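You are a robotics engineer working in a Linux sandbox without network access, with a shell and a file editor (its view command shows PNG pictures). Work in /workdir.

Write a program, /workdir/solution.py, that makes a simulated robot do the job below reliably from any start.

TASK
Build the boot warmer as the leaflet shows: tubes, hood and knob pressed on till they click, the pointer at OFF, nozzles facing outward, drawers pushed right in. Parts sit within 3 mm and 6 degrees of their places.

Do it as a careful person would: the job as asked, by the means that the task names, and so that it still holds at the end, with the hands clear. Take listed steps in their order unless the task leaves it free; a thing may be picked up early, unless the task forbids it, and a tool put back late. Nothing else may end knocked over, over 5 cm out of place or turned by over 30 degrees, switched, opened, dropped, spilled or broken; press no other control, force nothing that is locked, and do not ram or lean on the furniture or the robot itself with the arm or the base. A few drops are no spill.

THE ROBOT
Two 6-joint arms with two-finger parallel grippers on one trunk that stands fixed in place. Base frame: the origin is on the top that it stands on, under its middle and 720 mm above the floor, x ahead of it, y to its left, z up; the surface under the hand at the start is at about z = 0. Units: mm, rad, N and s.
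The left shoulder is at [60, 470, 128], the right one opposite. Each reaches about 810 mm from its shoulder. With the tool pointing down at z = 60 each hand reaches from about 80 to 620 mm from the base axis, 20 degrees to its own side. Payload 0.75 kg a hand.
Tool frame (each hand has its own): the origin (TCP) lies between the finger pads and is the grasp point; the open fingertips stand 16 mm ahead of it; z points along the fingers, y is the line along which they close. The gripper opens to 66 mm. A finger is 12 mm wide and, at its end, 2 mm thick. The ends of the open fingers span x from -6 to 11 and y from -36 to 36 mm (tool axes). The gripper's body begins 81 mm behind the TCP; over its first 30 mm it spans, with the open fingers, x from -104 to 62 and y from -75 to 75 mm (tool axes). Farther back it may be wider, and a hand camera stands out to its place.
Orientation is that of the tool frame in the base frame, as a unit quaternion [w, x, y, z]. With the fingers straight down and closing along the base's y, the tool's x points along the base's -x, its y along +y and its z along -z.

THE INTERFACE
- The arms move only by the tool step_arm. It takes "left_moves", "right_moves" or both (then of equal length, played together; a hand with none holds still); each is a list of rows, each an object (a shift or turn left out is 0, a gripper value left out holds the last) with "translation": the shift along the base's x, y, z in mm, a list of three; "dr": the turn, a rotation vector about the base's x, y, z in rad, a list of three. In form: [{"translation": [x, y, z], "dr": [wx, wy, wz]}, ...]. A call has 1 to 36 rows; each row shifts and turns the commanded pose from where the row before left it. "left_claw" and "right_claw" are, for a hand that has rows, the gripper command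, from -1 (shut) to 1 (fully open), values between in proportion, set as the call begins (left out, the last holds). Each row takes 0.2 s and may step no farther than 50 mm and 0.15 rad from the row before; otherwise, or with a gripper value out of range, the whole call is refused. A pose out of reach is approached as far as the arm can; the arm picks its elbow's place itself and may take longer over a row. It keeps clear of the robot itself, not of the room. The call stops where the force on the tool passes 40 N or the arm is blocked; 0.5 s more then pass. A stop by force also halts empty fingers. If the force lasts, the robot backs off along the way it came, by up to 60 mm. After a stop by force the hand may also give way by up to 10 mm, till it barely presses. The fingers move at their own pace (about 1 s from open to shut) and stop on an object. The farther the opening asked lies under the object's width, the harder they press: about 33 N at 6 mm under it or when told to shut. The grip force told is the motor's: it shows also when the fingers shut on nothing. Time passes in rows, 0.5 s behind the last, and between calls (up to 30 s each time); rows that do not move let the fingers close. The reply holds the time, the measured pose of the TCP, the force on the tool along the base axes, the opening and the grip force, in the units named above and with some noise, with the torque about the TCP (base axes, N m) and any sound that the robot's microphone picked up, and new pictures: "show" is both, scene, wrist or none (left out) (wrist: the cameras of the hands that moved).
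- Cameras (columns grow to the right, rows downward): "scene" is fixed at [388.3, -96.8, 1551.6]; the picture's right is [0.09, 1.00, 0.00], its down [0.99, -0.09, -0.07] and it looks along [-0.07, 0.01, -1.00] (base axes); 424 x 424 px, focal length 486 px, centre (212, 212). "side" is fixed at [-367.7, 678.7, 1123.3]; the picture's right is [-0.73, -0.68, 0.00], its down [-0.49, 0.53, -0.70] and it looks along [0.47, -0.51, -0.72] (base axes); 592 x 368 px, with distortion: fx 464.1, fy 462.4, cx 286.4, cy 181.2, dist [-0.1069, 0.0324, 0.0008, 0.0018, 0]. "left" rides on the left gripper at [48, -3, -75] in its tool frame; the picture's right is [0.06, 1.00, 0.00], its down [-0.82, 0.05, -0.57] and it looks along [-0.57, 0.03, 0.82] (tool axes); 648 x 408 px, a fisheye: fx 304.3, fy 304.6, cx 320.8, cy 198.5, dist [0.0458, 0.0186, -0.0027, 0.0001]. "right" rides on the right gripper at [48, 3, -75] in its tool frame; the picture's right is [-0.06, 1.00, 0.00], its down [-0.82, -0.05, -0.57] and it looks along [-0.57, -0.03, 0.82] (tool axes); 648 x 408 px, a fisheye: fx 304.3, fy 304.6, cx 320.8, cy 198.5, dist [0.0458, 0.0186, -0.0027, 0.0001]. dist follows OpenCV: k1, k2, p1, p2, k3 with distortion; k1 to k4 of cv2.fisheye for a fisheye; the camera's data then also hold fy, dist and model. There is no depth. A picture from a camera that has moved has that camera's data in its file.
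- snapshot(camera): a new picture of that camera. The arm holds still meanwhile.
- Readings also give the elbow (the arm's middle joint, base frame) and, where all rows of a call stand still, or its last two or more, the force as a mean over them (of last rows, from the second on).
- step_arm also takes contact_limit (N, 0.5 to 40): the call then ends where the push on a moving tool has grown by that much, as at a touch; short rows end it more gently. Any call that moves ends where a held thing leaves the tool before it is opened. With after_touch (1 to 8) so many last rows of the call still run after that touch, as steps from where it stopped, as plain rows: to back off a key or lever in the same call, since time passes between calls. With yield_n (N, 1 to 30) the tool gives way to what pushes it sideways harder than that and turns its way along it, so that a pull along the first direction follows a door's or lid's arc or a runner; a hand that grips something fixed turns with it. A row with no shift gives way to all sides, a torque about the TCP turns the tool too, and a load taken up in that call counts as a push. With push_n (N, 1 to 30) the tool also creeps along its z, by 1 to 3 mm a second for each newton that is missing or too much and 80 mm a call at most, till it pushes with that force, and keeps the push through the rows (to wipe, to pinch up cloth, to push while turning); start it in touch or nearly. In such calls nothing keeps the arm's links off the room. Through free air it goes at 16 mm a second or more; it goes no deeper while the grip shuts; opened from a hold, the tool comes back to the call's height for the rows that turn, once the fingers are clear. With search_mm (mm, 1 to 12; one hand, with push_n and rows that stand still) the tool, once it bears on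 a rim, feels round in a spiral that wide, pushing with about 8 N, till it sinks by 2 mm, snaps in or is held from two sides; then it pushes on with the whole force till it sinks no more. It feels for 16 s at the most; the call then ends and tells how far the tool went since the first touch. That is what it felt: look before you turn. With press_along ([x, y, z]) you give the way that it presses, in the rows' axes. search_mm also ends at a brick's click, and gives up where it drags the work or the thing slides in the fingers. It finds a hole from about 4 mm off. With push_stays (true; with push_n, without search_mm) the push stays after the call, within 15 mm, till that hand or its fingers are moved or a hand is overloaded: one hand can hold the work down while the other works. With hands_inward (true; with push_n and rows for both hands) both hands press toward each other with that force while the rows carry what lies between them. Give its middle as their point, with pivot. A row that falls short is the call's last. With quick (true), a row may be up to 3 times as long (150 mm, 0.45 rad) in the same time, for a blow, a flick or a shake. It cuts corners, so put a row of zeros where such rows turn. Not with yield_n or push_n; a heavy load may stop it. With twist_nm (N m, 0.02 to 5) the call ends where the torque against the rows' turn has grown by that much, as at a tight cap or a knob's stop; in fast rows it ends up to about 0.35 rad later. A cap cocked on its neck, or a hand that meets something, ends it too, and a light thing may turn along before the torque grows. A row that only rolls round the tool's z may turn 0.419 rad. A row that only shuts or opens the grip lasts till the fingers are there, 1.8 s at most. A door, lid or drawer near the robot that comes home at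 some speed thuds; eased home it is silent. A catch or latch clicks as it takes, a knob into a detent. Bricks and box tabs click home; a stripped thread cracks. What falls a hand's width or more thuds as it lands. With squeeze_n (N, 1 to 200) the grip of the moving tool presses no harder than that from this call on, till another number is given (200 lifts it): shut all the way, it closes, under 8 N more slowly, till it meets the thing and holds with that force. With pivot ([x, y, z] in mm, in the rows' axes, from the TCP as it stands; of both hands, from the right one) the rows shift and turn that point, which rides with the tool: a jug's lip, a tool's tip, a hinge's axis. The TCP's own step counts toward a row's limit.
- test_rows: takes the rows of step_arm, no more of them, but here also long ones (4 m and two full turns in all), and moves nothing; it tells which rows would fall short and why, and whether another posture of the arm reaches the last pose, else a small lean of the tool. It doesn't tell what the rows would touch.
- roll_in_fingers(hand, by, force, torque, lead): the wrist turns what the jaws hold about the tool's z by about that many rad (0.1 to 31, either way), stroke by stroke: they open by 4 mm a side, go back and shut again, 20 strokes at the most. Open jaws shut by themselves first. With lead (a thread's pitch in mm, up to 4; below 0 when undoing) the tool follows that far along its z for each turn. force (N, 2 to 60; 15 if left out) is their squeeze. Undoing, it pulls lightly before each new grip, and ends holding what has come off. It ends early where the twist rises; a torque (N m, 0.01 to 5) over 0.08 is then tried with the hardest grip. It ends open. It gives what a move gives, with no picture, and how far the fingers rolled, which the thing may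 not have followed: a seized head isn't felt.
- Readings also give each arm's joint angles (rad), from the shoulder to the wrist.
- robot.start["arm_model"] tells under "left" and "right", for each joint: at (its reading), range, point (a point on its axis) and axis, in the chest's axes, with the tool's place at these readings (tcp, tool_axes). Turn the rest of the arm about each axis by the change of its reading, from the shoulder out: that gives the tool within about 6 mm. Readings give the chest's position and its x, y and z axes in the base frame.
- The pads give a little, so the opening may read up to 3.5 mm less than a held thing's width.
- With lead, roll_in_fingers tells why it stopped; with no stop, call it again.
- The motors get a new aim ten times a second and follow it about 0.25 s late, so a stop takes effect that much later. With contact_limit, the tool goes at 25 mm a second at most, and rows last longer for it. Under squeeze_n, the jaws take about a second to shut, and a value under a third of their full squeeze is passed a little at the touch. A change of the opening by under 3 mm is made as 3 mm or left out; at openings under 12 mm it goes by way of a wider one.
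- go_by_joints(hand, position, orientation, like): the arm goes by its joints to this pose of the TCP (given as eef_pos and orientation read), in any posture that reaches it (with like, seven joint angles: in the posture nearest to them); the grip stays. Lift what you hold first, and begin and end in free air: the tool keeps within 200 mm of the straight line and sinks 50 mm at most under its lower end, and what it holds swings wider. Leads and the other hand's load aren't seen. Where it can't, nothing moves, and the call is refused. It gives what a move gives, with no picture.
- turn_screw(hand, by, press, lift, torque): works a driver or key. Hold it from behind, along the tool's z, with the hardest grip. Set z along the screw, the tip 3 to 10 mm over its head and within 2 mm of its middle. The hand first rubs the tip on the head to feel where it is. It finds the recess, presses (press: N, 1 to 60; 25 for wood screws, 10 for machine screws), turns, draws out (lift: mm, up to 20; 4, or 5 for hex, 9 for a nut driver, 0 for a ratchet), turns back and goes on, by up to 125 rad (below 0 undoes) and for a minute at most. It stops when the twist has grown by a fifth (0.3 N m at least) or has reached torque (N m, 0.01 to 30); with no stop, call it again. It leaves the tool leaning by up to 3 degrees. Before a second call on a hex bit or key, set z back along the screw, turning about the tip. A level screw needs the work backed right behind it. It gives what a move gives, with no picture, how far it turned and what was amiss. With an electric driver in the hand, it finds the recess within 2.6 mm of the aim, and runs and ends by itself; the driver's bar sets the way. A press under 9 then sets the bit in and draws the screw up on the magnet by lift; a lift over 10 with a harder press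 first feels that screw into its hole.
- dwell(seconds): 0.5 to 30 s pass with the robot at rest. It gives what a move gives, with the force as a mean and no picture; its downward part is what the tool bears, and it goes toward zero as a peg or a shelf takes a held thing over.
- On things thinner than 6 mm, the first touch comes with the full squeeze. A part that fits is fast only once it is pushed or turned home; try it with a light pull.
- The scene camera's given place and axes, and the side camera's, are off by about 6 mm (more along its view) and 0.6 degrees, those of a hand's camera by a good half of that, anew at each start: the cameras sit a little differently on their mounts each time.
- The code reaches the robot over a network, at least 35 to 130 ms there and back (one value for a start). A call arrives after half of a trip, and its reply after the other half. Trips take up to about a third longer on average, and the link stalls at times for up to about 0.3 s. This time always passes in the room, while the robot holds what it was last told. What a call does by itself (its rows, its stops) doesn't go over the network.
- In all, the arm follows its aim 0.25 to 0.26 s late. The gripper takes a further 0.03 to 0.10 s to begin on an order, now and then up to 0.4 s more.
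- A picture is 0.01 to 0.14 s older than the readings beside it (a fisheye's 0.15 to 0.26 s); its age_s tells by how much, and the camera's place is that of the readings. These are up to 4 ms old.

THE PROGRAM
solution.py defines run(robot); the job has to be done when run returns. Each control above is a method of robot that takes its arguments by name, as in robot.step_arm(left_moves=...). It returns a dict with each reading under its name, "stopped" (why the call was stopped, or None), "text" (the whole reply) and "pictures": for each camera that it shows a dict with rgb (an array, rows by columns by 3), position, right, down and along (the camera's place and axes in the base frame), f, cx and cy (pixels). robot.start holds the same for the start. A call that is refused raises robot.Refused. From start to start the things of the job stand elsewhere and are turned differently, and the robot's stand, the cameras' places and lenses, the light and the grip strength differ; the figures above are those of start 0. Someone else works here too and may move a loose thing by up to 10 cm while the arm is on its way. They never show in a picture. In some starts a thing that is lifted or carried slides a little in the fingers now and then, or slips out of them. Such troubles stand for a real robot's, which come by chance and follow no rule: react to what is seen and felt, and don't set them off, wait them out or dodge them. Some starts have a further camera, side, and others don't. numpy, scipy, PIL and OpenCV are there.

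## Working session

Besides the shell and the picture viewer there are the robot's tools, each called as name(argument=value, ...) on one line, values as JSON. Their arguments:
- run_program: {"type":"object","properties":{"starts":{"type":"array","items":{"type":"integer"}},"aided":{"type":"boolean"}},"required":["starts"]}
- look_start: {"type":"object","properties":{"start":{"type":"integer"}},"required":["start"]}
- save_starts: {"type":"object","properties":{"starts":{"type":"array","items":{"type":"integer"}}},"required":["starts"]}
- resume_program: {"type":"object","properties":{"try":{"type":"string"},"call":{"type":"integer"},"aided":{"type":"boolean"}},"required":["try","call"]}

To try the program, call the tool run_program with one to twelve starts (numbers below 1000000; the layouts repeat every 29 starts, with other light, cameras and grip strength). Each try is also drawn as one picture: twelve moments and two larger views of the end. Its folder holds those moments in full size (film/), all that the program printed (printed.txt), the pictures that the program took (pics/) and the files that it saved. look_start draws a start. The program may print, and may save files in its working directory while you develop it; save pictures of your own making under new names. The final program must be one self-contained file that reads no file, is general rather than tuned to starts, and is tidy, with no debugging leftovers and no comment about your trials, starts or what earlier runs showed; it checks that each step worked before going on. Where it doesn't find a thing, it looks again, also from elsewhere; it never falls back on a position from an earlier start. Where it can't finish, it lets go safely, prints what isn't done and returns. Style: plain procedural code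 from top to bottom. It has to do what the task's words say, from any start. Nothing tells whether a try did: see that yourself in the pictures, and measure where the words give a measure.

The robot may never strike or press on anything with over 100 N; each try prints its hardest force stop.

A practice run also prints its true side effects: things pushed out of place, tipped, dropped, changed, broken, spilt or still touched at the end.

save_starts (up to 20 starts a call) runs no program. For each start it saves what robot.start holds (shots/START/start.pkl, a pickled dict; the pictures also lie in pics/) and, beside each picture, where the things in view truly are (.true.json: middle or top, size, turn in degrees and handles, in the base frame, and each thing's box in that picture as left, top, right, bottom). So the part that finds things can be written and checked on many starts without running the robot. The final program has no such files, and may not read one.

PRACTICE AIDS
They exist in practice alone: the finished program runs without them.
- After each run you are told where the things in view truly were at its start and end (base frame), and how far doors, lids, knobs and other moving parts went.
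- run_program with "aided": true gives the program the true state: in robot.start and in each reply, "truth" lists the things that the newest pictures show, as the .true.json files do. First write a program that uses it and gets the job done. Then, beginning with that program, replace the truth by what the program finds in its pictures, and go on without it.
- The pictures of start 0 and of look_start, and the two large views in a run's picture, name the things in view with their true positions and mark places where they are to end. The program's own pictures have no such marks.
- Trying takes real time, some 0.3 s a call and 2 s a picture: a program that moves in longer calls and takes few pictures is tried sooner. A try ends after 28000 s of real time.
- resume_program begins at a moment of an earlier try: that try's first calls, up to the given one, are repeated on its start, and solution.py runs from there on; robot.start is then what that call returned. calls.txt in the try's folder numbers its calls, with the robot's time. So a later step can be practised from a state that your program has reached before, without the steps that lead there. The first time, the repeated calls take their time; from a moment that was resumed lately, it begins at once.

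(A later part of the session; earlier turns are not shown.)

run_program(starts=[106,111,116,117,118,119,120,121,122,123,124,125], aided=true)

```text
start 106: the program ran to its end; ended at 1392 s after 682 calls; force stops 0; side effects: none; picture: runs/031_start106/film.png
truly, at the start (base frame, mm): orange nozzle middle [370.0, 294.0, 24.0], turned 144.0 degrees; orange nozzle middle [456.0, -175.0, 30.0], turned -153.0 degrees; orange nozzle middle [455.0, 307.0, 24.0], turned -145.0 degrees; orange nozzle middle [439.0, -320.0, 49.0], turned 0.0 degrees; white filter cartridge middle [251.0, 283.0, 31.0], turned 12.0 degrees; blue drip drawer middle [167.0, 183.0, 18.0], turned -70.0 degrees; white filter cartridge middle [300.0, -498.0, 22.0], turned -161.0 degrees; blue drip drawer middle [192.0, -194.0, 21.0], turned -60.0 degrees; long air tube middle [450.0, 360.0, 89.0], turned -91.0 degrees; long air tube middle [450.0, -410.0, 89.0], turned -90.0 degrees; short air tube middle [306.0, 455.0, 18.0], turned 87.0 degrees; short air tube middle [385.0, -457.0, 24.0], turned -133.0 degrees; grey filter hood middle [202.0, 372.0, 21.0], turned -29.0 degrees; red timer knob middle [201.0, -365.0, 18.0], turned 41.0 degrees; boot warmer base middle [345.0, -25.0, 49.0], turned -90.0 degrees; beige work board middle [345.0, -25.0, 14.0], turned -90.0 degrees
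truly, at the end (base frame, mm): orange nozzle middle [302.0, -135.0, 181.0], turned -89.0 degrees; orange nozzle middle [388.0, -135.0, 241.0], turned -89.0 degrees; orange nozzle middle [388.0, 87.0, 241.0], turned 90.0 degrees; orange nozzle middle [302.0, 86.0, 181.0], turned 90.0 degrees; white filter cartridge middle [386.0, -24.0, 81.0], turned 90.0 degrees; blue drip drawer middle [346.0, 84.0, 29.0], turned 90.0 degrees; white filter cartridge middle [348.0, -24.0, 81.0], turned -90.0 degrees; blue drip drawer middle [345.0, -134.0, 29.0], turned -90.0 degrees; long air tube middle [388.0, 70.0, 141.0], turned 64.0 degrees; long air tube middle [388.0, -120.0, 141.0], turned 14.0 degrees; short air tube middle [302.0, 70.0, 111.0], turned -10.0 degrees; short air tube middle [302.0, -120.0, 111.0], turned -178.0 degrees; grey filter hood middle [367.0, -25.0, 95.0], turned -90.0 degrees; red timer knob middle [299.0, -25.0, 88.0], turned -89.0 degrees; leaflet middle [608.0, -391.0, 133.0], turned -89.0 degrees; leaflet middle [619.0, 360.0, 133.0], turned -90.0 degrees
hood: the fingers do not get round it; trying again
hood: stopped in row 10 (left hand): the held thing left the tool; the commanded pose is now the measured one; trying again
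nozzle: stopped in row 4 (right hand): the held thing left the tool; the commanded pose is now the measured one; trying again

start 111: the program ran to its end; ended at 1337 s after 645 calls; force stops 1, the hardest at 40 N; side effects: none; picture: runs/031_start111/film.png
truly, at the start (base frame, mm): orange nozzle middle [442.0, 135.0, 27.0], turned -52.0 degrees; orange nozzle middle [445.0, -187.0, 24.0], turned -32.0 degrees; orange nozzle middle [439.0, 270.0, 49.0], turned 0.0 degrees; orange nozzle middle [484.0, -354.0, 21.0], turned 78.0 degrees; white filter cartridge middle [376.0, 281.0, 31.0], turned -74.0 degrees; blue drip drawer middle [187.0, 172.0, 20.0], turned 74.0 degrees; white filter cartridge middle [266.0, -336.0, 31.0], turned -22.0 degrees; blue drip drawer middle [245.0, -239.0, 22.0], turned -90.0 degrees; long air tube middle [338.0, 415.0, 23.0], turned 142.0 degrees; long air tube middle [417.0, -456.0, 23.0], turned -168.0 degrees; short air tube middle [296.0, 416.0, 22.0], turned 136.0 degrees; short air tube middle [291.0, -477.0, 23.0], turned -20.0 degrees; grey filter hood middle [189.0, 374.0, 21.0], turned 174.0 degrees; red timer knob middle [192.0, -393.0, 15.0], turned 31.0 degrees; boot warmer base middle [345.0, -25.0, 49.0], turned -90.0 degrees; beige work board middle [345.0, -25.0, 14.0], turned -90.0 degrees
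truly, at the end (base frame, mm): orange nozzle middle [391.0, -135.0, 241.0], turned -91.0 degrees; orange nozzle middle [306.0, -134.0, 181.0], turned -89.0 degrees; orange nozzle middle [305.0, 87.0, 181.0], turned 92.0 degrees; orange nozzle middle [390.0, 88.0, 241.0], turned 91.0 degrees; white filter cartridge middle [390.0, -23.0, 81.0], turned -90.0 degrees; blue drip drawer middle [349.0, 86.0, 29.0], turned 90.0 degrees; white filter cartridge middle [351.0, -24.0, 81.0], turned -90.0 degrees; blue drip drawer middle [350.0, -133.0, 29.0], turned -90.0 degrees; long air tube middle [391.0, 72.0, 141.0], turned -158.0 degrees; long air tube middle [392.0, -118.0, 141.0], turned -60.0 degrees; short air tube middle [305.0, 71.0, 111.0], turned -145.0 degrees; short air tube middle [306.0, -119.0, 111.0], turned 166.0 degrees; grey filter hood middle [371.0, -23.0, 95.0], turned 90.0 degrees; red timer knob middle [303.0, -24.0, 88.0], turned -90.0 degrees; leaflet middle [619.0, 360.0, 133.0], turned -90.0 degrees; leaflet middle [619.0, -410.0, 133.0], turned -90.0 degrees
long tube: it is not where it was; trying again
nozzle: stopped in row 1 (left hand): the force on the tool passed its limit at 40 N (the readings are from after the stop); the commanded pose is now the measured one; trying again

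start 116: the program ran to its end; ended at 1167 s after 660 calls; force stops 0; side effects: none; picture: runs/031_start116/film.png
truly, at the start (base frame, mm): orange nozzle middle [419.0, 223.0, 24.0], turned -59.0 degrees; orange nozzle middle [471.0, -266.0, 24.0], turned -174.0 degrees; orange nozzle middle [439.0, 270.0, 49.0], turned -1.0 degrees; orange nozzle middle [438.0, -321.0, 49.0], turned -2.0 degrees; white filter cartridge middle [471.0, 113.0, 31.0], turned 75.0 degrees; blue drip drawer middle [249.0, 171.0, 22.0], turned 80.0 degrees; white filter cartridge middle [304.0, -471.0, 10.0], turned 7.0 degrees; blue drip drawer middle [328.0, -256.0, 22.0], turned 124.0 degrees; long air tube middle [483.0, 346.0, 25.0], turned 154.0 degrees; long air tube middle [450.0, -410.0, 89.0], turned -90.0 degrees; short air tube middle [308.0, 369.0, 27.0], turned 135.0 degrees; short air tube middle [404.0, -488.0, 18.0], turned -75.0 degrees; grey filter hood middle [204.0, 294.0, 25.0], turned -108.0 degrees; red timer knob middle [358.0, -363.0, 18.0], turned -97.0 degrees; leaflet middle [619.0, 360.0, 133.0], turned -90.0 degrees; boot warmer base middle [345.0, -25.0, 49.0], turned -90.0 degrees
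truly, at the end (base frame, mm): orange nozzle middle [388.0, 86.0, 241.0], turned 89.0 degrees; orange nozzle middle [389.0, -136.0, 241.0], turned -89.0 degrees; orange nozzle middle [301.0, 86.0, 181.0], turned 92.0 degrees; orange nozzle middle [303.0, -135.0, 181.0], turned -90.0 degrees; white filter cartridge middle [348.0, -25.0, 81.0], turned 90.0 degrees; blue drip drawer middle [346.0, 84.0, 29.0], turned 90.0 degrees; white filter cartridge middle [386.0, -25.0, 81.0], turned 90.0 degrees; blue drip drawer middle [346.0, -134.0, 29.0], turned -90.0 degrees; long air tube middle [388.0, 70.0, 141.0], turned 72.0 degrees; long air tube middle [388.0, -120.0, 141.0], turned -77.0 degrees; short air tube middle [302.0, 70.0, 111.0], turned -167.0 degrees; short air tube middle [302.0, -120.0, 111.0], turned 179.0 degrees; grey filter hood middle [367.0, -25.0, 95.0], turned 90.0 degrees; red timer knob middle [299.0, -25.0, 88.0], turned -89.0 degrees; leaflet middle [617.0, -401.0, 133.0], turned -91.0 degrees; leaflet middle [619.0, 360.0, 133.0], turned -90.0 degrees

start 117: the program ran to its end; ended at 1338 s after 670 calls; force stops 0; side effects: none; picture: runs/031_start117/film.png
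truly, at the start (base frame, mm): orange nozzle middle [439.0, 240.0, 49.0], turned 0.0 degrees; orange nozzle middle [298.0, -226.0, 30.0], turned 129.0 degrees; orange nozzle middle [453.0, 302.0, 24.0], turned 155.0 degrees; orange nozzle middle [439.0, -270.0, 49.0], turned 0.0 degrees; white filter cartridge middle [458.0, 147.0, 31.0], turned 102.0 degrees; blue drip drawer middle [174.0, 268.0, 19.0], turned 177.0 degrees; white filter cartridge middle [364.0, -281.0, 31.0], turned 36.0 degrees; blue drip drawer middle [184.0, -142.0, 20.0], turned -126.0 degrees; long air tube middle [450.0, 410.0, 89.0], turned -90.0 degrees; long air tube middle [419.0, -380.0, 25.0], turned -141.0 degrees; short air tube middle [385.0, 459.0, 22.0], turned 63.0 degrees; short air tube middle [319.0, -354.0, 27.0], turned -53.0 degrees; grey filter hood middle [219.0, 377.0, 25.0], turned 134.0 degrees; red timer knob middle [218.0, -304.0, 18.0], turned -52.0 degrees; boot warmer base middle [345.0, 25.0, 49.0], turned -90.0 degrees; beige work board middle [345.0, 25.0, 14.0], turned -90.0 degrees
truly, at the end (base frame, mm): orange nozzle middle [301.0, 138.0, 181.0], turned 89.0 degrees; orange nozzle middle [386.0, 138.0, 241.0], turned 90.0 degrees; orange nozzle middle [386.0, -84.0, 241.0], turned -93.0 degrees; orange nozzle middle [302.0, -84.0, 181.0], turned -87.0 degrees; white filter cartridge middle [347.0, 27.0, 81.0], turned 90.0 degrees; blue drip drawer middle [344.0, 136.0, 29.0], turned 90.0 degrees; white filter cartridge middle [385.0, 28.0, 81.0], turned 90.0 degrees; blue drip drawer middle [345.0, -82.0, 29.0], turned -90.0 degrees; long air tube middle [387.0, 122.0, 141.0], turned -115.0 degrees; long air tube middle [387.0, -68.0, 141.0],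 turned 168.0 degrees; short air tube middle [301.0, 122.0, 111.0], turned 63.0 degrees; short air tube middle [301.0, -68.0, 111.0], turned -169.0 degrees; grey filter hood middle [366.0, 27.0, 95.0], turned -90.0 degrees; red timer knob middle [298.0, 27.0, 88.0], turned -91.0 degrees; leaflet middle [608.0, -294.0, 133.0], turned -88.0 degrees; leaflet middle [619.0, 410.0, 133.0], turned -90.0 degrees

start 118: the program ran to its end; ended at 1242 s after 648 calls; force stops 0; side effects: none; picture: runs/031_start118/film.png
truly, at the start (base frame, mm): orange nozzle middle [509.0, 110.0, 21.0], turned -115.0 degrees; orange nozzle middle [483.0, -245.0, 22.0], turned -62.0 degrees; orange nozzle middle [439.0, 265.0, 49.0], turned -16.0 degrees; orange nozzle middle [439.0, -320.0, 49.0], turned 0.0 degrees; white filter cartridge middle [336.0, 251.0, 31.0], turned 133.0 degrees; blue drip drawer middle [222.0, 213.0, 22.0], turned 140.0 degrees; white filter cartridge middle [272.0, -438.0, 31.0], turned 101.0 degrees; blue drip drawer middle [195.0, -238.0, 21.0], turned -10.0 degrees; long air tube middle [460.0, 280.0, 26.0], turned 39.0 degrees; long air tube middle [340.0, -376.0, 27.0], turned 95.0 degrees; short air tube middle [347.0, 409.0, 23.0], turned 18.0 degrees; short air tube middle [382.0, -496.0, 18.0], turned -57.0 degrees; grey filter hood middle [225.0, 398.0, 21.0], turned 113.0 degrees; red timer knob middle [335.0, -337.0, 18.0], turned 2.0 degrees; boot warmer base middle [345.0, -25.0, 49.0], turned -90.0 degrees; beige work board middle [345.0, -25.0, 14.0], turned -90.0 degrees
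truly, at the end (base frame, mm): orange nozzle middle [388.0, -136.0, 241.0], turned -91.0 degrees; orange nozzle middle [388.0, 86.0, 241.0], turned 89.0 degrees; orange nozzle middle [303.0, 86.0, 181.0], turned 90.0 degrees; orange nozzle middle [303.0, -136.0, 181.0], turned -90.0 degrees; white filter cartridge middle [387.0, -25.0, 81.0], turned -90.0 degrees; blue drip drawer middle [346.0, 84.0, 29.0], turned 90.0 degrees; white filter cartridge middle [348.0, -25.0, 81.0], turned 90.0 degrees; blue drip drawer middle [346.0, -134.0, 29.0], turned -90.0 degrees; long air tube middle [388.0, 70.0, 141.0], turned -19.0 degrees; long air tube middle [388.0, -120.0, 141.0], turned 21.0 degrees; short air tube middle [302.0, 70.0, 111.0], turned 136.0 degrees; short air tube middle [302.0, -120.0, 111.0], turned -124.0 degrees; grey filter hood middle [367.0, -25.0, 95.0], turned -90.0 degrees; red timer knob middle [299.0, -25.0, 88.0], turned -90.0 degrees; leaflet middle [619.0, 360.0, 133.0], turned -90.0 degrees; leaflet middle [619.0, -410.0, 133.0], turned -90.0 degrees

start 119: the program ran to its end; ended at 1193 s after 672 calls; force stops 0; side effects: none; picture: runs/031_start119/film.png
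truly, at the start (base frame, mm): orange nozzle middle [439.0, 190.0, 49.0], turned 0.0 degrees; orange nozzle middle [379.0, -222.0, 27.0], turned 142.0 degrees; orange nozzle middle [439.0, 270.0, 49.0], turned 0.0 degrees; orange nozzle middle [502.0, -302.0, 19.0], turned -137.0 degrees; white filter cartridge middle [368.0, 281.0, 31.0], turned -72.0 degrees; blue drip drawer middle [98.0, 182.0, 13.0], turned -34.0 degrees; white filter cartridge middle [271.0, -468.0, 22.0], turned 27.0 degrees; blue drip drawer middle [260.0, -221.0, 22.0], turned 83.0 degrees; long air tube middle [450.0, 360.0, 89.0], turned -90.0 degrees; long air tube middle [474.0, -452.0, 24.0], turned 171.0 degrees; short air tube middle [305.0, 492.0, 18.0], turned -75.0 degrees; short air tube middle [375.0, -410.0, 59.0], turned -90.0 degrees; grey filter hood middle [237.0, 310.0, 25.0], turned 98.0 degrees; red timer knob middle [166.0, -337.0, 9.0], turned -80.0 degrees; boot warmer base middle [345.0, -25.0, 49.0], turned -90.0 degrees; beige work board middle [345.0, -25.0, 14.0], turned -90.0 degrees
truly, at the end (base frame, mm): orange nozzle middle [389.0, 86.0, 241.0], turned 88.0 degrees; orange nozzle middle [303.0, -136.0, 181.0], turned -88.0 degrees; orange nozzle middle [303.0, 85.0, 181.0], turned 90.0 degrees; orange nozzle middle [387.0, -136.0, 241.0], turned -91.0 degrees; white filter cartridge middle [387.0, -26.0, 81.0], turned -90.0 degrees; blue drip drawer middle [346.0, 84.0, 29.0], turned 90.0 degrees; white filter cartridge middle [348.0, -25.0, 81.0], turned -90.0 degrees; blue drip drawer middle [346.0, -134.0, 29.0], turned -90.0 degrees; long air tube middle [388.0, 70.0, 141.0], turned -74.0 degrees; long air tube middle [388.0, -120.0, 141.0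], turned 147.0 degrees; short air tube middle [302.0, 70.0, 111.0], turned 124.0 degrees; short air tube middle [302.0, -120.0, 111.0], turned 108.0 degrees; grey filter hood middle [367.0, -25.0, 95.0], turned 90.0 degrees; red timer knob middle [299.0, -25.0, 88.0], turned -90.0 degrees; leaflet middle [620.0, -411.0, 133.0], turned -90.0 degrees; leaflet middle [619.0, 360.0, 133.0], turned -90.0 degrees

start 120: the program ran to its end; ended at 1254 s after 641 calls; force stops 0; side effects: none; picture: runs/031_start120/film.png
truly, at the start (base frame, mm): orange nozzle middle [405.0, 219.0, 26.0], turned 44.0 degrees; orange nozzle middle [420.0, -115.0, 30.0], turned -18.0 degrees; orange nozzle middle [438.0, 341.0, 22.0], turned 68.0 degrees; orange nozzle middle [433.0, -242.0, 21.0], turned -22.0 degrees; white filter cartridge middle [118.0, 348.0, 10.0], turned 57.0 degrees; blue drip drawer middle [111.0, 244.0, 18.0], turned 154.0 degrees; white filter cartridge middle [251.0, -447.0, 22.0], turned -157.0 degrees; blue drip drawer middle [186.0, -196.0, 22.0], turned 158.0 degrees; long air tube middle [400.0, 410.0, 89.0], turned -90.0 degrees; long air tube middle [390.0, -501.0, 17.0], turned 178.0 degrees; short air tube middle [333.0, 336.0, 27.0], turned -11.0 degrees; short air tube middle [325.0, -360.0, 59.0], turned -90.0 degrees; grey filter hood middle [238.0, 440.0, 25.0], turned 66.0 degrees; red timer knob middle [284.0, -292.0, 18.0], turned 22.0 degrees; boot warmer base middle [295.0, 25.0, 49.0], turned -90.0 degrees; beige work board middle [295.0, 25.0, 14.0], turned -90.0 degrees
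truly, at the end (base frame, mm): orange nozzle middle [252.0, -86.0, 181.0], turned -92.0 degrees; orange nozzle middle [337.0, 136.0, 241.0], turned 90.0 degrees; orange nozzle middle [338.0, -86.0, 241.0], turned -89.0 degrees; orange nozzle middle [252.0, 136.0, 181.0], turned 90.0 degrees; blue drip drawer middle [295.0, 134.0, 29.0], turned 90.0 degrees; white filter cartridge middle [298.0, 25.0, 81.0], turned 90.0 degrees; blue drip drawer middle [296.0, -84.0, 29.0], turned -90.0 degrees; long air tube middle [338.0, 120.0, 141.0], turned -155.0 degrees; long air tube middle [338.0, -70.0, 141.0], turned -23.0 degrees; short air tube middle [252.0, 120.0, 111.0], turned 158.0 degrees; short air tube middle [252.0, -70.0, 111.0], turned 140.0 degrees; grey filter hood middle [317.0, 25.0, 95.0], turned -90.0 degrees; red timer knob middle [249.0, 25.0, 88.0], turned -90.0 degrees; leaflet middle [569.0, 410.0, 133.0], turned -90.0 degrees; leaflet middle [570.0, -352.0, 133.0], turned -90.0 degrees

start 121: the program ran to its end; ended at 1183 s after 385 calls; force stops 0; side effects: none; picture: runs/031_start121/film.png
truly, at the start (base frame, mm): orange nozzle middle [439.0, 190.0, 49.0], turned 0.0 degrees; orange nozzle middle [358.0, -216.0, 24.0], turned -87.0 degrees; orange nozzle middle [439.0, 270.0, 49.0], turned 0.0 degrees; orange nozzle middle [439.0, -320.0, 49.0], turned 0.0 degrees; white filter cartridge middle [486.0, 117.0, 31.0], turned -58.0 degrees; blue drip drawer middle [257.0, 203.0, 22.0], turned 0.0 degrees; white filter cartridge middle [134.0, -352.0, 22.0], turned 83.0 degrees; blue drip drawer middle [216.0, -249.0, 22.0], turned -143.0 degrees; long air tube middle [450.0, 360.0, 89.0], turned -90.0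 degrees; long air tube middle [501.0, -469.0, 17.0], turned -7.0 degrees; short air tube middle [331.0, 292.0, 27.0], turned 14.0 degrees; short air tube middle [357.0, -502.0, 18.0], turned 33.0 degrees; grey filter hood middle [212.0, 359.0, 25.0], turned 160.0 degrees; red timer knob middle [306.0, -380.0, 18.0], turned -173.0 degrees; leaflet middle [619.0, -410.0, 133.0], turned -90.0 degrees; leaflet middle [619.0, 360.0, 133.0], turned -90.0 degrees
truly, at the end (base frame, mm): orange nozzle middle [439.0, 190.0, 49.0], turned 0.0 degrees; orange nozzle middle [390.0, -402.0, 49.0], turned 30.0 degrees; orange nozzle middle [439.0, 270.0, 49.0], turned 0.0 degrees; orange nozzle middle [439.0, -320.0, 49.0], turned 0.0 degrees; white filter cartridge middle [386.0, -25.0, 81.0], turned -90.0 degrees; blue drip drawer middle [345.0, 85.0, 29.0], turned 90.0 degrees; white filter cartridge middle [349.0, -24.0, 81.0], turned -90.0 degrees; blue drip drawer middle [345.0, -134.0, 29.0], turned -90.0 degrees; long air tube middle [450.0, 360.0, 89.0], turned -90.0 degrees; long air tube middle [501.0, -469.0, 17.0], turned -7.0 degrees; short air tube middle [274.0, 342.0, 27.0], turned -155.0 degrees; short air tube middle [357.0, -502.0, 18.0], turned 33.0 degrees; grey filter hood middle [211.0, 359.0, 25.0], turned 162.0 degrees; red timer knob middle [306.0, -380.0, 18.0], turned -173.0 degrees; leaflet middle [619.0, -410.0, 133.0], turned -90.0 degrees; leaflet middle [619.0, 360.0, 133.0], turned -90.0 degrees
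the hood could not be fitted
not done: a hood is not fitted
not done: a knob is not fitted
not done: a long tube is not fitted
not done: a long tube is not fitted
not done: a short tube is not fitted
not done: a short tube is not fitted
not done: a nozzle is not fitted
not done: a nozzle is not fitted
not done: a nozzle is not fitted
not done: a nozzle is not fitted

start 122: the program ran to its end; ended at 1280 s after 682 calls; force stops 0; side effects: none; picture: runs/031_start122/film.png
truly, at the start (base frame, mm): orange nozzle middle [503.0, 185.0, 20.0], turned 151.0 degrees; orange nozzle middle [378.0, -170.0, 24.0], turned 112.0 degrees; orange nozzle middle [499.0, 317.0, 20.0], turned 138.0 degrees; orange nozzle middle [464.0, -291.0, 24.0], turned -65.0 degrees; white filter cartridge middle [409.0, 407.0, 31.0], turned -97.0 degrees; blue drip drawer middle [226.0, 248.0, 22.0], turned -81.0 degrees; white filter cartridge middle [353.0, -309.0, 31.0], turned -4.0 degrees; blue drip drawer middle [224.0, -175.0, 22.0], turned 103.0 degrees; long air tube middle [479.0, 455.0, 24.0], turned 33.0 degrees; long air tube middle [454.0, -402.0, 24.0], turned -100.0 degrees; short air tube middle [308.0, 396.0, 27.0], turned 25.0 degrees; short air tube middle [339.0, -379.0, 26.0], turned -144.0 degrees; grey filter hood middle [228.0, 387.0, 25.0], turned 95.0 degrees; red timer knob middle [132.0, -210.0, 9.0], turned -132.0 degrees; boot warmer base middle [345.0, 25.0, 49.0], turned -90.0 degrees; beige work board middle [345.0, 25.0, 14.0], turned -90.0 degrees
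truly, at the end (base frame, mm): orange nozzle middle [303.0, -86.0, 181.0], turned -89.0 degrees; orange nozzle middle [302.0, 135.0, 181.0], turned 89.0 degrees; orange nozzle middle [388.0, -86.0, 241.0], turned -90.0 degrees; orange nozzle middle [388.0, 135.0, 241.0], turned 91.0 degrees; white filter cartridge middle [349.0, 25.0, 81.0], turned 90.0 degrees; blue drip drawer middle [346.0, 135.0, 29.0], turned 89.0 degrees; white filter cartridge middle [386.0, 25.0, 81.0], turned -90.0 degrees; blue drip drawer middle [346.0, -84.0, 29.0], turned -90.0 degrees; long air tube middle [388.0, 120.0, 141.0], turned -2.0 degrees; long air tube middle [388.0, -70.0, 141.0], turned -163.0 degrees; short air tube middle [302.0, 120.0, 111.0], turned 86.0 degrees; short air tube middle [302.0, -70.0, 111.0], turned -145.0 degrees; grey filter hood middle [367.0, 25.0, 95.0], turned -90.0 degrees; red timer knob middle [299.0, 25.0, 88.0], turned -89.0 degrees; leaflet middle [619.0, -360.0, 133.0], turned -90.0 degrees; leaflet middle [619.0, 410.0, 133.0], turned -90.0 degrees

start 123: the program ran to its end; ended at 1995 s after 720 calls; force stops 0; side effects: warmer tube2 on the floor; picture: runs/031_start123/film.png
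truly, at the start (base frame, mm): orange nozzle middle [439.0, 189.0, 49.0], turned 0.0 degrees; orange nozzle middle [432.0, -184.0, 24.0], turned -114.0 degrees; orange nozzle middle [435.0, 233.0, 24.0], turned 39.0 degrees; orange nozzle middle [439.0, -320.0, 49.0], turned 0.0 degrees; white filter cartridge middle [312.0, 255.0, 31.0], turned -60.0 degrees; blue drip drawer middle [123.0, 66.0, 13.0], turned 60.0 degrees; white filter cartridge middle [325.0, -290.0, 31.0], turned 104.0 degrees; blue drip drawer middle [188.0, -183.0, 20.0], turned 158.0 degrees; long air tube middle [400.0, 311.0, 27.0], turned 48.0 degrees; long air tube middle [346.0, -402.0, 51.0], turned -101.0 degrees; short air tube middle [323.0, 361.0, 27.0], turned -37.0 degrees; short air tube middle [320.0, -440.0, 25.0], turned -167.0 degrees; grey filter hood middle [233.0, 374.0, 25.0], turned 41.0 degrees; red timer knob middle [282.0, -387.0, 18.0], turned -43.0 degrees; boot warmer base middle [345.0, -25.0, 49.0], turned -90.0 degrees; beige work board middle [345.0, -25.0, 14.0], turned -90.0 degrees
truly, at the end (base frame, mm): orange nozzle middle [426.0, 204.0, 49.0], turned -2.0 degrees; orange nozzle middle [450.0, -193.0, 24.0], turned -53.0 degrees; orange nozzle middle [425.0, 248.0, 24.0], turned 37.0 degrees; orange nozzle middle [400.0, -306.0, 49.0], turned -3.0 degrees; white filter cartridge middle [433.0, -79.0, 81.0], turned -119.0 degrees; blue drip drawer middle [450.0, 38.0, 29.0], turned 62.0 degrees; white filter cartridge middle [399.0, -61.0, 81.0], turned 62.0 degrees; blue drip drawer middle [345.0, -156.0, 29.0], turned -119.0 degrees; long air tube middle [481.0, 3.0, 141.0], turned 10.0 degrees; long air tube middle [389.0, -163.0, 142.0],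 turned -174.0 degrees; short air tube middle [320.0, 986.0, -702.0], turned -73.0 degrees; short air tube middle [336.0, -587.0, 18.0], turned -159.0 degrees; grey filter hood middle [417.0, -70.0, 95.0], turned -119.0 degrees; red timer knob middle [357.0, -37.0, 88.0], turned -119.0 degrees; leaflet middle [631.0, 358.0, 133.0], turned -88.0 degrees; leaflet middle [639.0, -424.0, 133.0], turned -94.0 degrees
long tube: something is in the way; trying again
long tube: its place is not where it was; trying again
long tube: its place is not where it was; trying again
the long tube could not be fitted
not done: a long tube is not fitted
not done: a short tube is not fitted
not done: a short tube is not fitted
not done: a nozzle is not fitted
not done: a nozzle is not fitted
not done: a nozzle is not fitted
not done: a nozzle is not fitted

start 124: the program ran to its end; ended at 1268 s after 645 calls; force stops 0; side effects: none; picture: runs/031_start124/film.png
truly, at the start (base frame, mm): orange nozzle middle [446.0, 127.0, 27.0], turned 125.0 degrees; orange nozzle middle [432.0, -274.0, 24.0], turned 117.0 degrees; orange nozzle middle [439.0, 270.0, 49.0], turned 0.0 degrees; orange nozzle middle [439.0, -320.0, 49.0], turned 0.0 degrees; white filter cartridge middle [254.0, 430.0, 10.0], turned -30.0 degrees; blue drip drawer middle [175.0, 152.0, 19.0], turned -160.0 degrees; white filter cartridge middle [244.0, -394.0, 31.0], turned 67.0 degrees; blue drip drawer middle [224.0, -228.0, 22.0], turned -155.0 degrees; long air tube middle [456.0, 501.0, 17.0], turned 2.0 degrees; long air tube middle [488.0, -441.0, 25.0], turned -29.0 degrees; short air tube middle [404.0, 385.0, 26.0], turned 154.0 degrees; short air tube middle [386.0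, -500.0, 18.0], turned -98.0 degrees; grey filter hood middle [211.0, 317.0, 25.0], turned 114.0 degrees; red timer knob middle [308.0, -385.0, 18.0], turned -145.0 degrees; boot warmer base middle [345.0, -25.0, 49.0], turned -90.0 degrees; beige work board middle [345.0, -25.0, 14.0], turned -90.0 degrees
truly, at the end (base frame, mm): orange nozzle middle [389.0, 85.0, 241.0], turned 88.0 degrees; orange nozzle middle [388.0, -136.0, 241.0], turned -90.0 degrees; orange nozzle middle [302.0, 86.0, 181.0], turned 90.0 degrees; orange nozzle middle [303.0, -136.0, 181.0], turned -90.0 degrees; white filter cartridge middle [386.0, -25.0, 81.0], turned -91.0 degrees; blue drip drawer middle [345.0, 84.0, 29.0], turned 90.0 degrees; white filter cartridge middle [349.0, -25.0, 81.0], turned -90.0 degrees; blue drip drawer middle [346.0, -134.0, 29.0], turned -90.0 degrees; long air tube middle [388.0, 70.0, 141.0], turned 66.0 degrees; long air tube middle [389.0, -120.0, 141.0], turned -132.0 degrees; short air tube middle [302.0, 70.0, 111.0], turned 80.0 degrees; short air tube middle [303.0, -120.0, 111.0], turned -70.0 degrees; grey filter hood middle [367.0, -25.0, 95.0], turned 90.0 degrees; red timer knob middle [299.0, -25.0, 88.0], turned -90.0 degrees; leaflet middle [619.0, -410.0, 133.0], turned -90.0 degrees; leaflet middle [619.0, 360.0, 133.0], turned -90.0 degrees

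start 125: the program ran to its end; ended at 1362 s after 732 calls; force stops 0; side effects: none; picture: runs/031_start125/film.png
truly, at the start (base frame, mm): orange nozzle middle [500.0, 189.0, 20.0], turned -134.0 degrees; orange nozzle middle [463.0, -283.0, 24.0], turned 119.0 degrees; orange nozzle middle [439.0, 270.0, 49.0], turned 0.0 degrees; orange nozzle middle [439.0, -320.0, 49.0], turned 0.0 degrees; white filter cartridge middle [274.0, 279.0, 31.0], turned -55.0 degrees; blue drip drawer middle [185.0, 147.0, 20.0], turned -107.0 degrees; white filter cartridge middle [226.0, -489.0, 22.0], turned -69.0 degrees; blue drip drawer middle [213.0, -252.0, 22.0], turned 15.0 degrees; long air tube middle [450.0, 360.0, 89.0], turned -90.0 degrees; long air tube middle [475.0, -454.0, 24.0], turned 176.0 degrees; short air tube middle [312.0, 414.0, 24.0], turned 121.0 degrees; short air tube middle [392.0, -373.0, 28.0], turned -65.0 degrees; grey filter hood middle [191.0, 287.0, 23.0], turned -156.0 degrees; red timer knob middle [159.0, -359.0, 9.0], turned -56.0 degrees; boot warmer base middle [345.0, -25.0, 49.0], turned -90.0 degrees; beige work board middle [345.0, -25.0, 14.0], turned -90.0 degrees
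truly, at the end (base frame, mm): orange nozzle middle [388.0, 85.0, 241.0], turned 90.0 degrees; orange nozzle middle [388.0, -136.0, 241.0], turned -90.0 degrees; orange nozzle middle [302.0, 85.0, 181.0], turned 91.0 degrees; orange nozzle middle [302.0, -137.0, 181.0], turned -91.0 degrees; blue drip drawer middle [345.0, 83.0, 29.0], turned 90.0 degrees; white filter cartridge middle [348.0, -25.0, 81.0], turned -90.0 degrees; blue drip drawer middle [346.0, -135.0, 29.0], turned -90.0 degrees; long air tube middle [388.0, 69.0, 141.0], turned 132.0 degrees; long air tube middle [389.0, -121.0, 141.0], turned -91.0 degrees; short air tube middle [302.0, 69.0, 111.0], turned 45.0 degrees; short air tube middle [303.0, -121.0, 111.0], turned 162.0 degrees; grey filter hood middle [367.0, -26.0, 95.0], turned 90.0 degrees; red timer knob middle [299.0, -26.0, 88.0], turned -90.0 degrees; leaflet middle [619.0, 360.0, 133.0], turned -90.0 degrees; leaflet middle [619.0, -410.0, 133.0], turned -90.0 degrees
drawer: stopped in row 20 (right hand): the held thing left the tool; the commanded pose is now the measured one; trying again
knob: stopped in row 12 (right hand): the held thing left the tool; the commanded pose is now the measured one; trying again
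```

```bash
cd /workdir; grep -n "^==\|!!\|trying\|END" runs/031_start121/out.txt | cut -c1-220 | head -60; echo; head -50 runs/031_start123/out.txt | cut -c1-200; grep -n "^==\|!!\|trying\|END" runs/031_start123/out.txt | cut -c1-220
```

```text
49:== #70 t=342 drawer left cost 0.6 grip 4 from [-88.  227.9  22.3] to seat [ -0.1 108.6  17.2]
86:== #118 t=452 drawer right cost 6.7 grip 0 from [-129.5 -224.4   20.8] to flat [-200.2 -112.3   -0.1]
97:== #141 t=499 nozzle right cost 7.6 grip 852 from [  13.4 -191.6   24. ] to holder [  30.2 -385.2   27. ]
115:== #171 t=552 drawer right cost 0.2 grip 1 from [-200.  -111.2   13.4] to seat [   0.3 -108.7   17.2]
148:== #217 t=622 cartridge right cost 1.7 grip 21 from [-211.2 -327.3   22.2] to seat [ 3.3 -0.  59. ]
175:== #259 t=728 cartridge left cost 3.3 grip 25 from [140.3 142.1  32.3] to flat [-116.  188.    9.]
187:== #285 t=791 cartridge right cost 1.1 grip 113 from [-114.1  185.7   31.6] to seat [41.1 -0.3 59. ]
244:!! GAVE UP Traceback (most recent call last):
252:END #385 t=1183 cpu=325 mem=318 ['hood', 'knob', 'long tube', 'long tube', 'short tube', 'short tube', 'nozzle', 'nozzle', 'nozzle', 'nozzle']

   spot nozzle 0.71 [ 93.8 214.8  48.4]
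   spot nozzle 0.63 [ 90.2 258.1  24.2]
   spot drawer 0.72 [-222.    91.2   12.7]
   spot long tube 0.58 [ 55.4 337.   27.3]
   spot long tube 0.57 [ 55.5 337.1  27.8]
   spot short tube 0.54 [-21.8 386.9  27.1]
   spot short tube 0.45 [ 25.4 337.8  28.2]
   spot short tube 0.44 [ 25.3 337.8  28.2]
   spot short tube 0.42 [ 85.6 336.4  26.5]
   spot long tube 0.37 [ -0.9 408.9  28.2]
   spot hood 0.69 [-111.   399.6   26.2]
   spot hood 0.33 [-86.1 371.2  26.3]
   spot cartridge 0.76 [-33.  279.9  31. ]
   spot cartridge 0.36 [-322.7   64.8   21.6]
   spot cartridge 0.30 [149.  265.1  24.4]
   spot cartridge 0.25 [167.6 239.4  38.7]
   spot nozzle 0.78 [  94.1 -295.2   49.6]
   spot nozzle 0.73 [  87.2 -159.2   23.8]
   spot nozzle 0.45 [  99.5 -131.6   30.8]
   spot nozzle 0.27 [  63.7 -137.7   18. ]
   spot drawer 0.68 [-157.4 -157.9   19.6]
   spot knob 0.47 [ -62.9 -362.9   18.5]
   spot long tube 0.69 [   1.6 -376.9   51.6]
   spot long tube 0.69 [   1.7 -377.    51.7]
   spot short tube 0.57 [  31.2 -377.7   46.2]
   spot short tube 0.55 [  31.2 -377.7   46.3]
   spot short tube 0.39 [ -17.8 -376.    54.6]
   spot cartridge 0.83 [ -19.8 -265.5   31.3]
   spot cartridge 0.39 [-133.5 -597.    11.7]
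   spot cartridge 0.37 [  22.9 -594.7   18.6]
   support 0.69 1158 [ 0.2 -0.3  0.   0.   0.5  1.4] 2
   support 0.57 4464 [ 0.2 -0.  -0.   0.1  0.6  0.5] 2
   again knob 0.79 330 [-0.2  1.1 -0.8]
   again long tube 0.71 2079 [-0.3  0.5 -0.6]
   support 0.78 5340 [ 0.1 -0.   0.  -0.3 -0.1  0.1] 2
   support 0.65 7737 [ 0.1 -0.  -0.   0.   0.  -0.5] 2
   again nozzle 0.77 1032 [ 0.4 -0.1  0.8]
   again nozzle 0.62 1176 [0.1 0.  0. ]
   again drawer 0.68 1431 [-0.  -0.3  0. ]
   again long tube 0.66 1446 [-0.   0.1  0.6]
   again short tube 0.67 1335 [-0.5  0.  -0.4]
   again hood 0.73 4521 [-1.1 -0.4 -1.1]
   again cartridge 0.72 945 [-0.   0.6  0.1]
   support 0.67 7521 [-0.1  0.1 -0.  -0.2  0.   0.8] 2
   support 0.59 9309 [ 0.   0.1 -0.   0.1  0.2  0. ] 2
   again nozzle 0.79 1368 [-0.5  0.4 -0.6]
   again nozzle 0.74 1425 [-0.   0.5  0.3]
   again drawer 0.63 2241 [0.1 0.4 0.9]
   again knob 0.74 330 [-0.  -0.5 -0.6]
   again long tube 0.66 2376 [-0.2 -0.1 -0. ]
54:== #69 t=324 drawer left cost 1.0 grip 2 from [-222.    91.    12.7] to seat [ -0.  108.8  17.2]
96:== #127 t=403 cartridge right cost 2.8 grip 23 from [ -20.3 -264.9   31.2] to flat [  64. -484.    0.]
108:== #154 t=450 drawer right cost 0.1 grip 1 from [-157.3 -157.5   20.5] to seat [  -0.1 -107.3   17.2]
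141:== #203 t=520 cartridge right cost 0.6 grip 25 from [  64.8 -485.9   21.8] to seat [ 2.9  1.4 59. ]
163:== #239 t=567 cartridge left cost 1.2 grip 120 from [-33.  280.5  31.1] to seat [40.6  0.3 59. ]
184:== #275 t=620 hood left cost 0.6 grip 48 from [-112.   399.1   25. ] to seat [21.4  0.3 79. ]
211:== #320 t=688 long tube right cost 3.3 grip 101 from [   1.  -376.5   50.9] to holder [ 104.9 -384.8   27. ]
229:== #351 t=750 knob right cost 2.5 grip 177 from [ -63.1 -362.2   17.1] to seat [-46.2   0.1  79.5]
251:== #383 t=804 long tube right cost 0.5 grip 51 from [ 104.3 -384.    88.9] to seat [ 42.7 -94.7  79. ]
261:!! TROUBLE #395 something is in the way
291:== #443 t=1023 long tube left cost 1.9 grip 105 from [ 49.1 353.1  27.7] to seat [43.  95.4 79. ]
299:!! TROUBLE #459 its place is not where it was
330:== #505 t=1239 long tube left cost 0.5 grip 51 from [102.1 396.4  90.7] to seat [43.  95.4 79. ]
338:!! TROUBLE #520 its place is not where it was
368:== #573 t=1442 long tube left cost 0.8 grip 101 from [102.5 397.1  89.1] to seat [135.9  28.   79. ]
432:!! GAVE UP Traceback (most recent call last):
440:END #720 t=1995 cpu=456 mem=317 ['long tube', 'short tube', 'short tube', 'nozzle', 'nozzle', 'nozzle', 'nozzle']
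```

View /workdir/runs/031_start123/film.png

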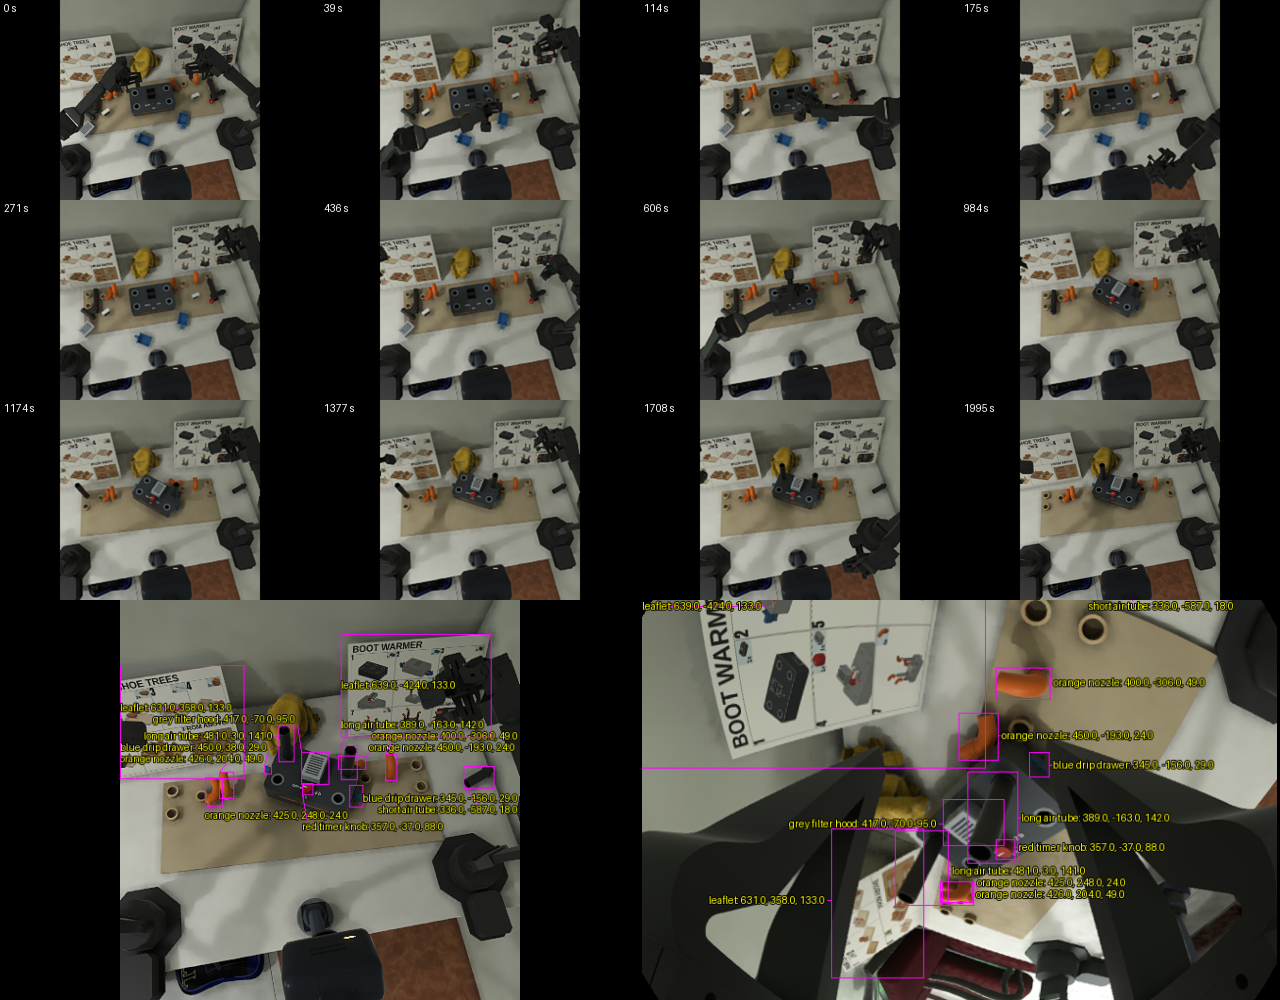

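View /workdir/runs/031_start121/film.png

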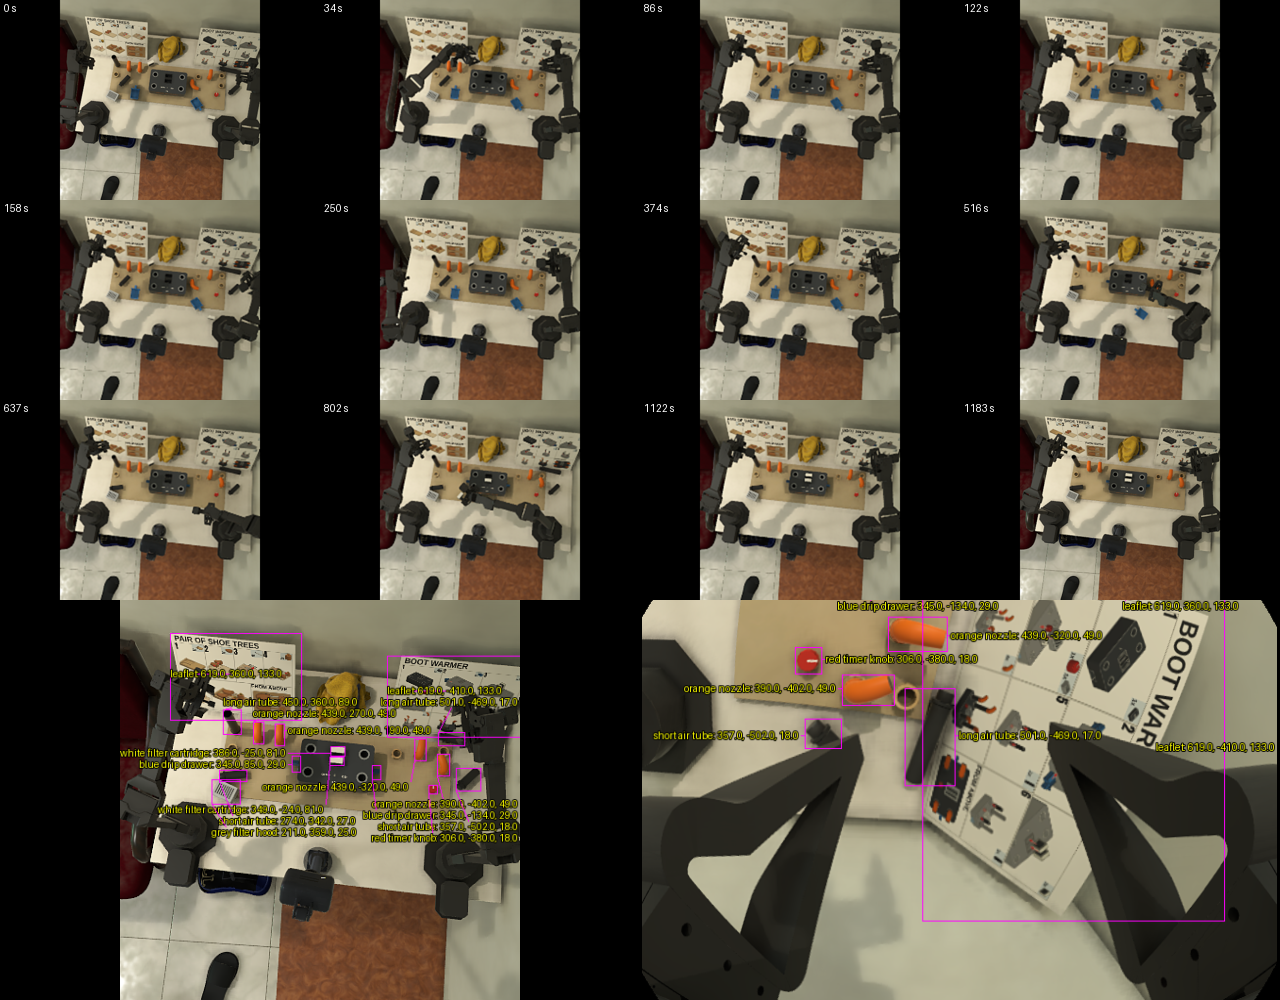

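```bash
cd /workdir; sed -n 251,300p runs/031_start123/out.txt | cut -c1-200; cat tmp/seg.sh; sh tmp/seg.sh 031_start123 383 402
```

```text
== #383 t=804 long tube right cost 0.5 grip 51 from [ 104.3 -384.    88.9] to seat [ 42.7 -94.7  79. ]
   seen 0.75 [ 0.9  1.3 -2.9  1.5 -2.3  0.3] err[-0.2 -0.2  0.2] yaw -46/2 tilt 0/0
   seen 0.67 [-0.  -0.  -0.2 -0.1 -0.  -0.2] err[-0.3 -0.3  0. ] yaw -47/2 tilt 0/0
   at [-0.  -0.3  0.2 -0.2  0.1 -0.3] [-0.8 -0.2  2.1]
   shut 29.9 31 [ 1.9 -0.7  7.4]
   held 0.30 79 [-0.3 -1.7  0.2 -0.5  0.7 -0.8] open 30.2 err[ 2.7 -3.2 30.1] yaw -47/-3 tilt 2/5
   held 0.37 53 [ 7.  -0.1 -3.   0.   1.  -9.3] open 31.7 err[ 1.6  8.8 36.3] yaw 166/-152 tilt 13/13
   support 0.94 441 [-0.   0.1  0.1  0.5 -0.1 -0.9] 2
   held 0.38 52 [  0.8 -12.3  -1.2   5.9  -3.  -10. ] open 37.1 err[-7.5  3.6 39.7] yaw 164/-155 tilt 15/6
   support 0.59 633 [-0.   0.   0.  -0.   0.4 -1.5] 2
!! TROUBLE #395 something is in the way
   #403 stopped in row 16 (right hand): the arm was blocked; the commanded pose is now the measured one []
   #405 stopped in row 4 (right hand): the held thing left the tool; the commanded pose is now the measured one []
   #407 None ['heard: thud']
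   #408 None ['heard: thud']
   support 0.13 1629 [-0.   0.   0.   0.7  0.   0. ] 2
   support 0.06 4104 [-0.1 -0.1  0.  -0.1 -0.6  1.9] 2
   support 0.13 6489 [ 1.1 -0.1 -0.2 -4.3  4.  -2.4] 2
   support 0.13 6489 [ 1.1 -0.1 -0.2 -4.3  4.  -2.4] 2
   again nozzle 0.10 1371 [-8.3  6.4 10.1]
   again short tube 0.02 1530 [-4.5 34.2 -0.5]
   spot nozzle 0.70 [  55.1 -280.2   49.2]
   spot short tube 0.71 [  -9.  -561.8   18.3]
   spot short tube 0.70 [  -9.1 -561.8   18.3]
   spot long tube 0.39 [ -19.4 -533.4   17.8]
   support 0.08 3495 [-0.   0.1  0.   0.9  1.9  1. ] 2
   support 0.29 3198 [ 0.2 -0.2 -1.1 -0.5 -1.5  0.3] 2
   support 0.70 8958 [ -0.   -0.1  -2.9 -23.2  17.9  -0.3] 2
   again nozzle 0.74 1074 [-12.9  14.   -0.2]
   again nozzle 0.54 1356 [-10.5  13.4   1. ]
   again long tube 0.69 1713 [-6.4 16.  -0.2]
   again short tube 0.02 1107 [20.7 11.2 -7.4]
   spot long tube 0.48 [-61.3 -22.2  21.8]
   support 0.12 5157 [-0.   0.1  0.1  0.   0.1 -0.5] 2
   support 0.12 6963 [ 0.1 -0.2 -0.8  1.5  0.9  0.9] 2
   support 0.63 8589 [ 0.  -0.1 -0.1 -0.2  0.4 -0.1] 2
   again nozzle 0.12 1386 [ 4.4 -3.   4.6]
   again nozzle 0.73 1248 [ 0.4 -0.5 -0.2]
   again short tube 0.75 1473 [ 0.2 -0.1 -0.2]
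   spot nozzle 0.63 [ 104.3 -168.1   24.5]
== #443 t=1023 long tube left cost 1.9 grip 105 from [ 49.1 353.1  27.7] to seat [43.  95.4 79. ]
   seen 0.64 [ 2.1 -0.2  0.  -0.3  0.4 -0. ] err[-0.3  1.5  0.7] yaw -90/77 tilt 91/91
   seen 0.62 [-0.3 -0.2 -0.1 -0.2 -0.1 -0.3] err[-0.4  1.4  0.4] yaw -91/77 tilt 91/91
   at [ 0.1  0.2 -0.1  0.3 -0.6  0.6] [0.4 0.1 1.8]
   shut 30.6 31 [0.1 0.4 4. ]
   held 0.74 479 [ 0.5 -0.5  0.2 -0.2 -0.5 -2.1] open 30.2 err[ 0.3 -0.2  2.2] yaw -93/80 tilt 90/91
   held 0.63 408 [ 0.1 -0.3  0.1 -0.3  0.2 -0. ] open 30.2 err[0.9 2.5 0.9] yaw 59/36 tilt 3/3
   support 0.03 387 [-0.   0.   0.1  2.3 -0.1  1.8] 1
!! TROUBLE #459 its place is not where it was
   held 0.74 505 [ 0.   0.6 -0.1  0.2 -0.1 -0.4] open 30.2 err[0.9 2.7 1.2] yaw 87/63 tilt 0/1
# usage: seg.sh RUN from to : log lines between call numbers
awk -v a=$2 -v b=$3 '/^== #/{n=substr($2,2)+0} n>=a&&n<=b' /workdir/runs/$1*/out.txt | grep -v "${SKIP:-feed\|  spot}" | cut -c1-${W:-165}
== #383 t=804 long tube right cost 0.5 grip 51 from [ 104.3 -384.    88.9] to seat [ 42.7 -94.7  79. ]
   seen 0.75 [ 0.9  1.3 -2.9  1.5 -2.3  0.3] err[-0.2 -0.2  0.2] yaw -46/2 tilt 0/0
   seen 0.67 [-0.  -0.  -0.2 -0.1 -0.  -0.2] err[-0.3 -0.3  0. ] yaw -47/2 tilt 0/0
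   at [-0.  -0.3  0.2 -0.2  0.1 -0.3] [-0.8 -0.2  2.1]
   shut 29.9 31 [ 1.9 -0.7  7.4]
   held 0.30 79 [-0.3 -1.7  0.2 -0.5  0.7 -0.8] open 30.2 err[ 2.7 -3.2 30.1] yaw -47/-3 tilt 2/5
   held 0.37 53 [ 7.  -0.1 -3.   0.   1.  -9.3] open 31.7 err[ 1.6  8.8 36.3] yaw 166/-152 tilt 13/13
   support 0.94 441 [-0.   0.1  0.1  0.5 -0.1 -0.9] 2
   held 0.38 52 [  0.8 -12.3  -1.2   5.9  -3.  -10. ] open 37.1 err[-7.5  3.6 39.7] yaw 164/-155 tilt 15/6
   support 0.59 633 [-0.   0.   0.  -0.   0.4 -1.5] 2
!! TROUBLE #395 something is in the way
   #403 stopped in row 16 (right hand): the arm was blocked; the commanded pose is now the measured one []
   #405 stopped in row 4 (right hand): the held thing left the tool; the commanded pose is now the measured one []
   #407 None ['heard: thud']
   #408 None ['heard: thud']
   support 0.13 1629 [-0.   0.   0.   0.7  0.   0. ] 2
   support 0.06 4104 [-0.1 -0.1  0.  -0.1 -0.6  1.9] 2
   support 0.13 6489 [ 1.1 -0.1 -0.2 -4.3  4.  -2.4] 2
   support 0.13 6489 [ 1.1 -0.1 -0.2 -4.3  4.  -2.4] 2
   again nozzle 0.10 1371 [-8.3  6.4 10.1]
   again short tube 0.02 1530 [-4.5 34.2 -0.5]
   support 0.08 3495 [-0.   0.1  0.   0.9  1.9  1. ] 2
   support 0.29 3198 [ 0.2 -0.2 -1.1 -0.5 -1.5  0.3] 2
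   support 0.70 8958 [ -0.   -0.1  -2.9 -23.2  17.9  -0.3] 2
   again nozzle 0.74 1074 [-12.9  14.   -0.2]
   again nozzle 0.54 1356 [-10.5  13.4   1. ]
   again long tube 0.69 1713 [-6.4 16.  -0.2]
   again short tube 0.02 1107 [20.7 11.2 -7.4]
   support 0.12 5157 [-0.   0.1  0.1  0.   0.1 -0.5] 2
   support 0.12 6963 [ 0.1 -0.2 -0.8  1.5  0.9  0.9] 2
   support 0.63 8589 [ 0.  -0.1 -0.1 -0.2  0.4 -0.1] 2
   again nozzle 0.12 1386 [ 4.4 -3.   4.6]
   again nozzle 0.73 1248 [ 0.4 -0.5 -0.2]
   again short tube 0.75 1473 [ 0.2 -0.1 -0.2]
```

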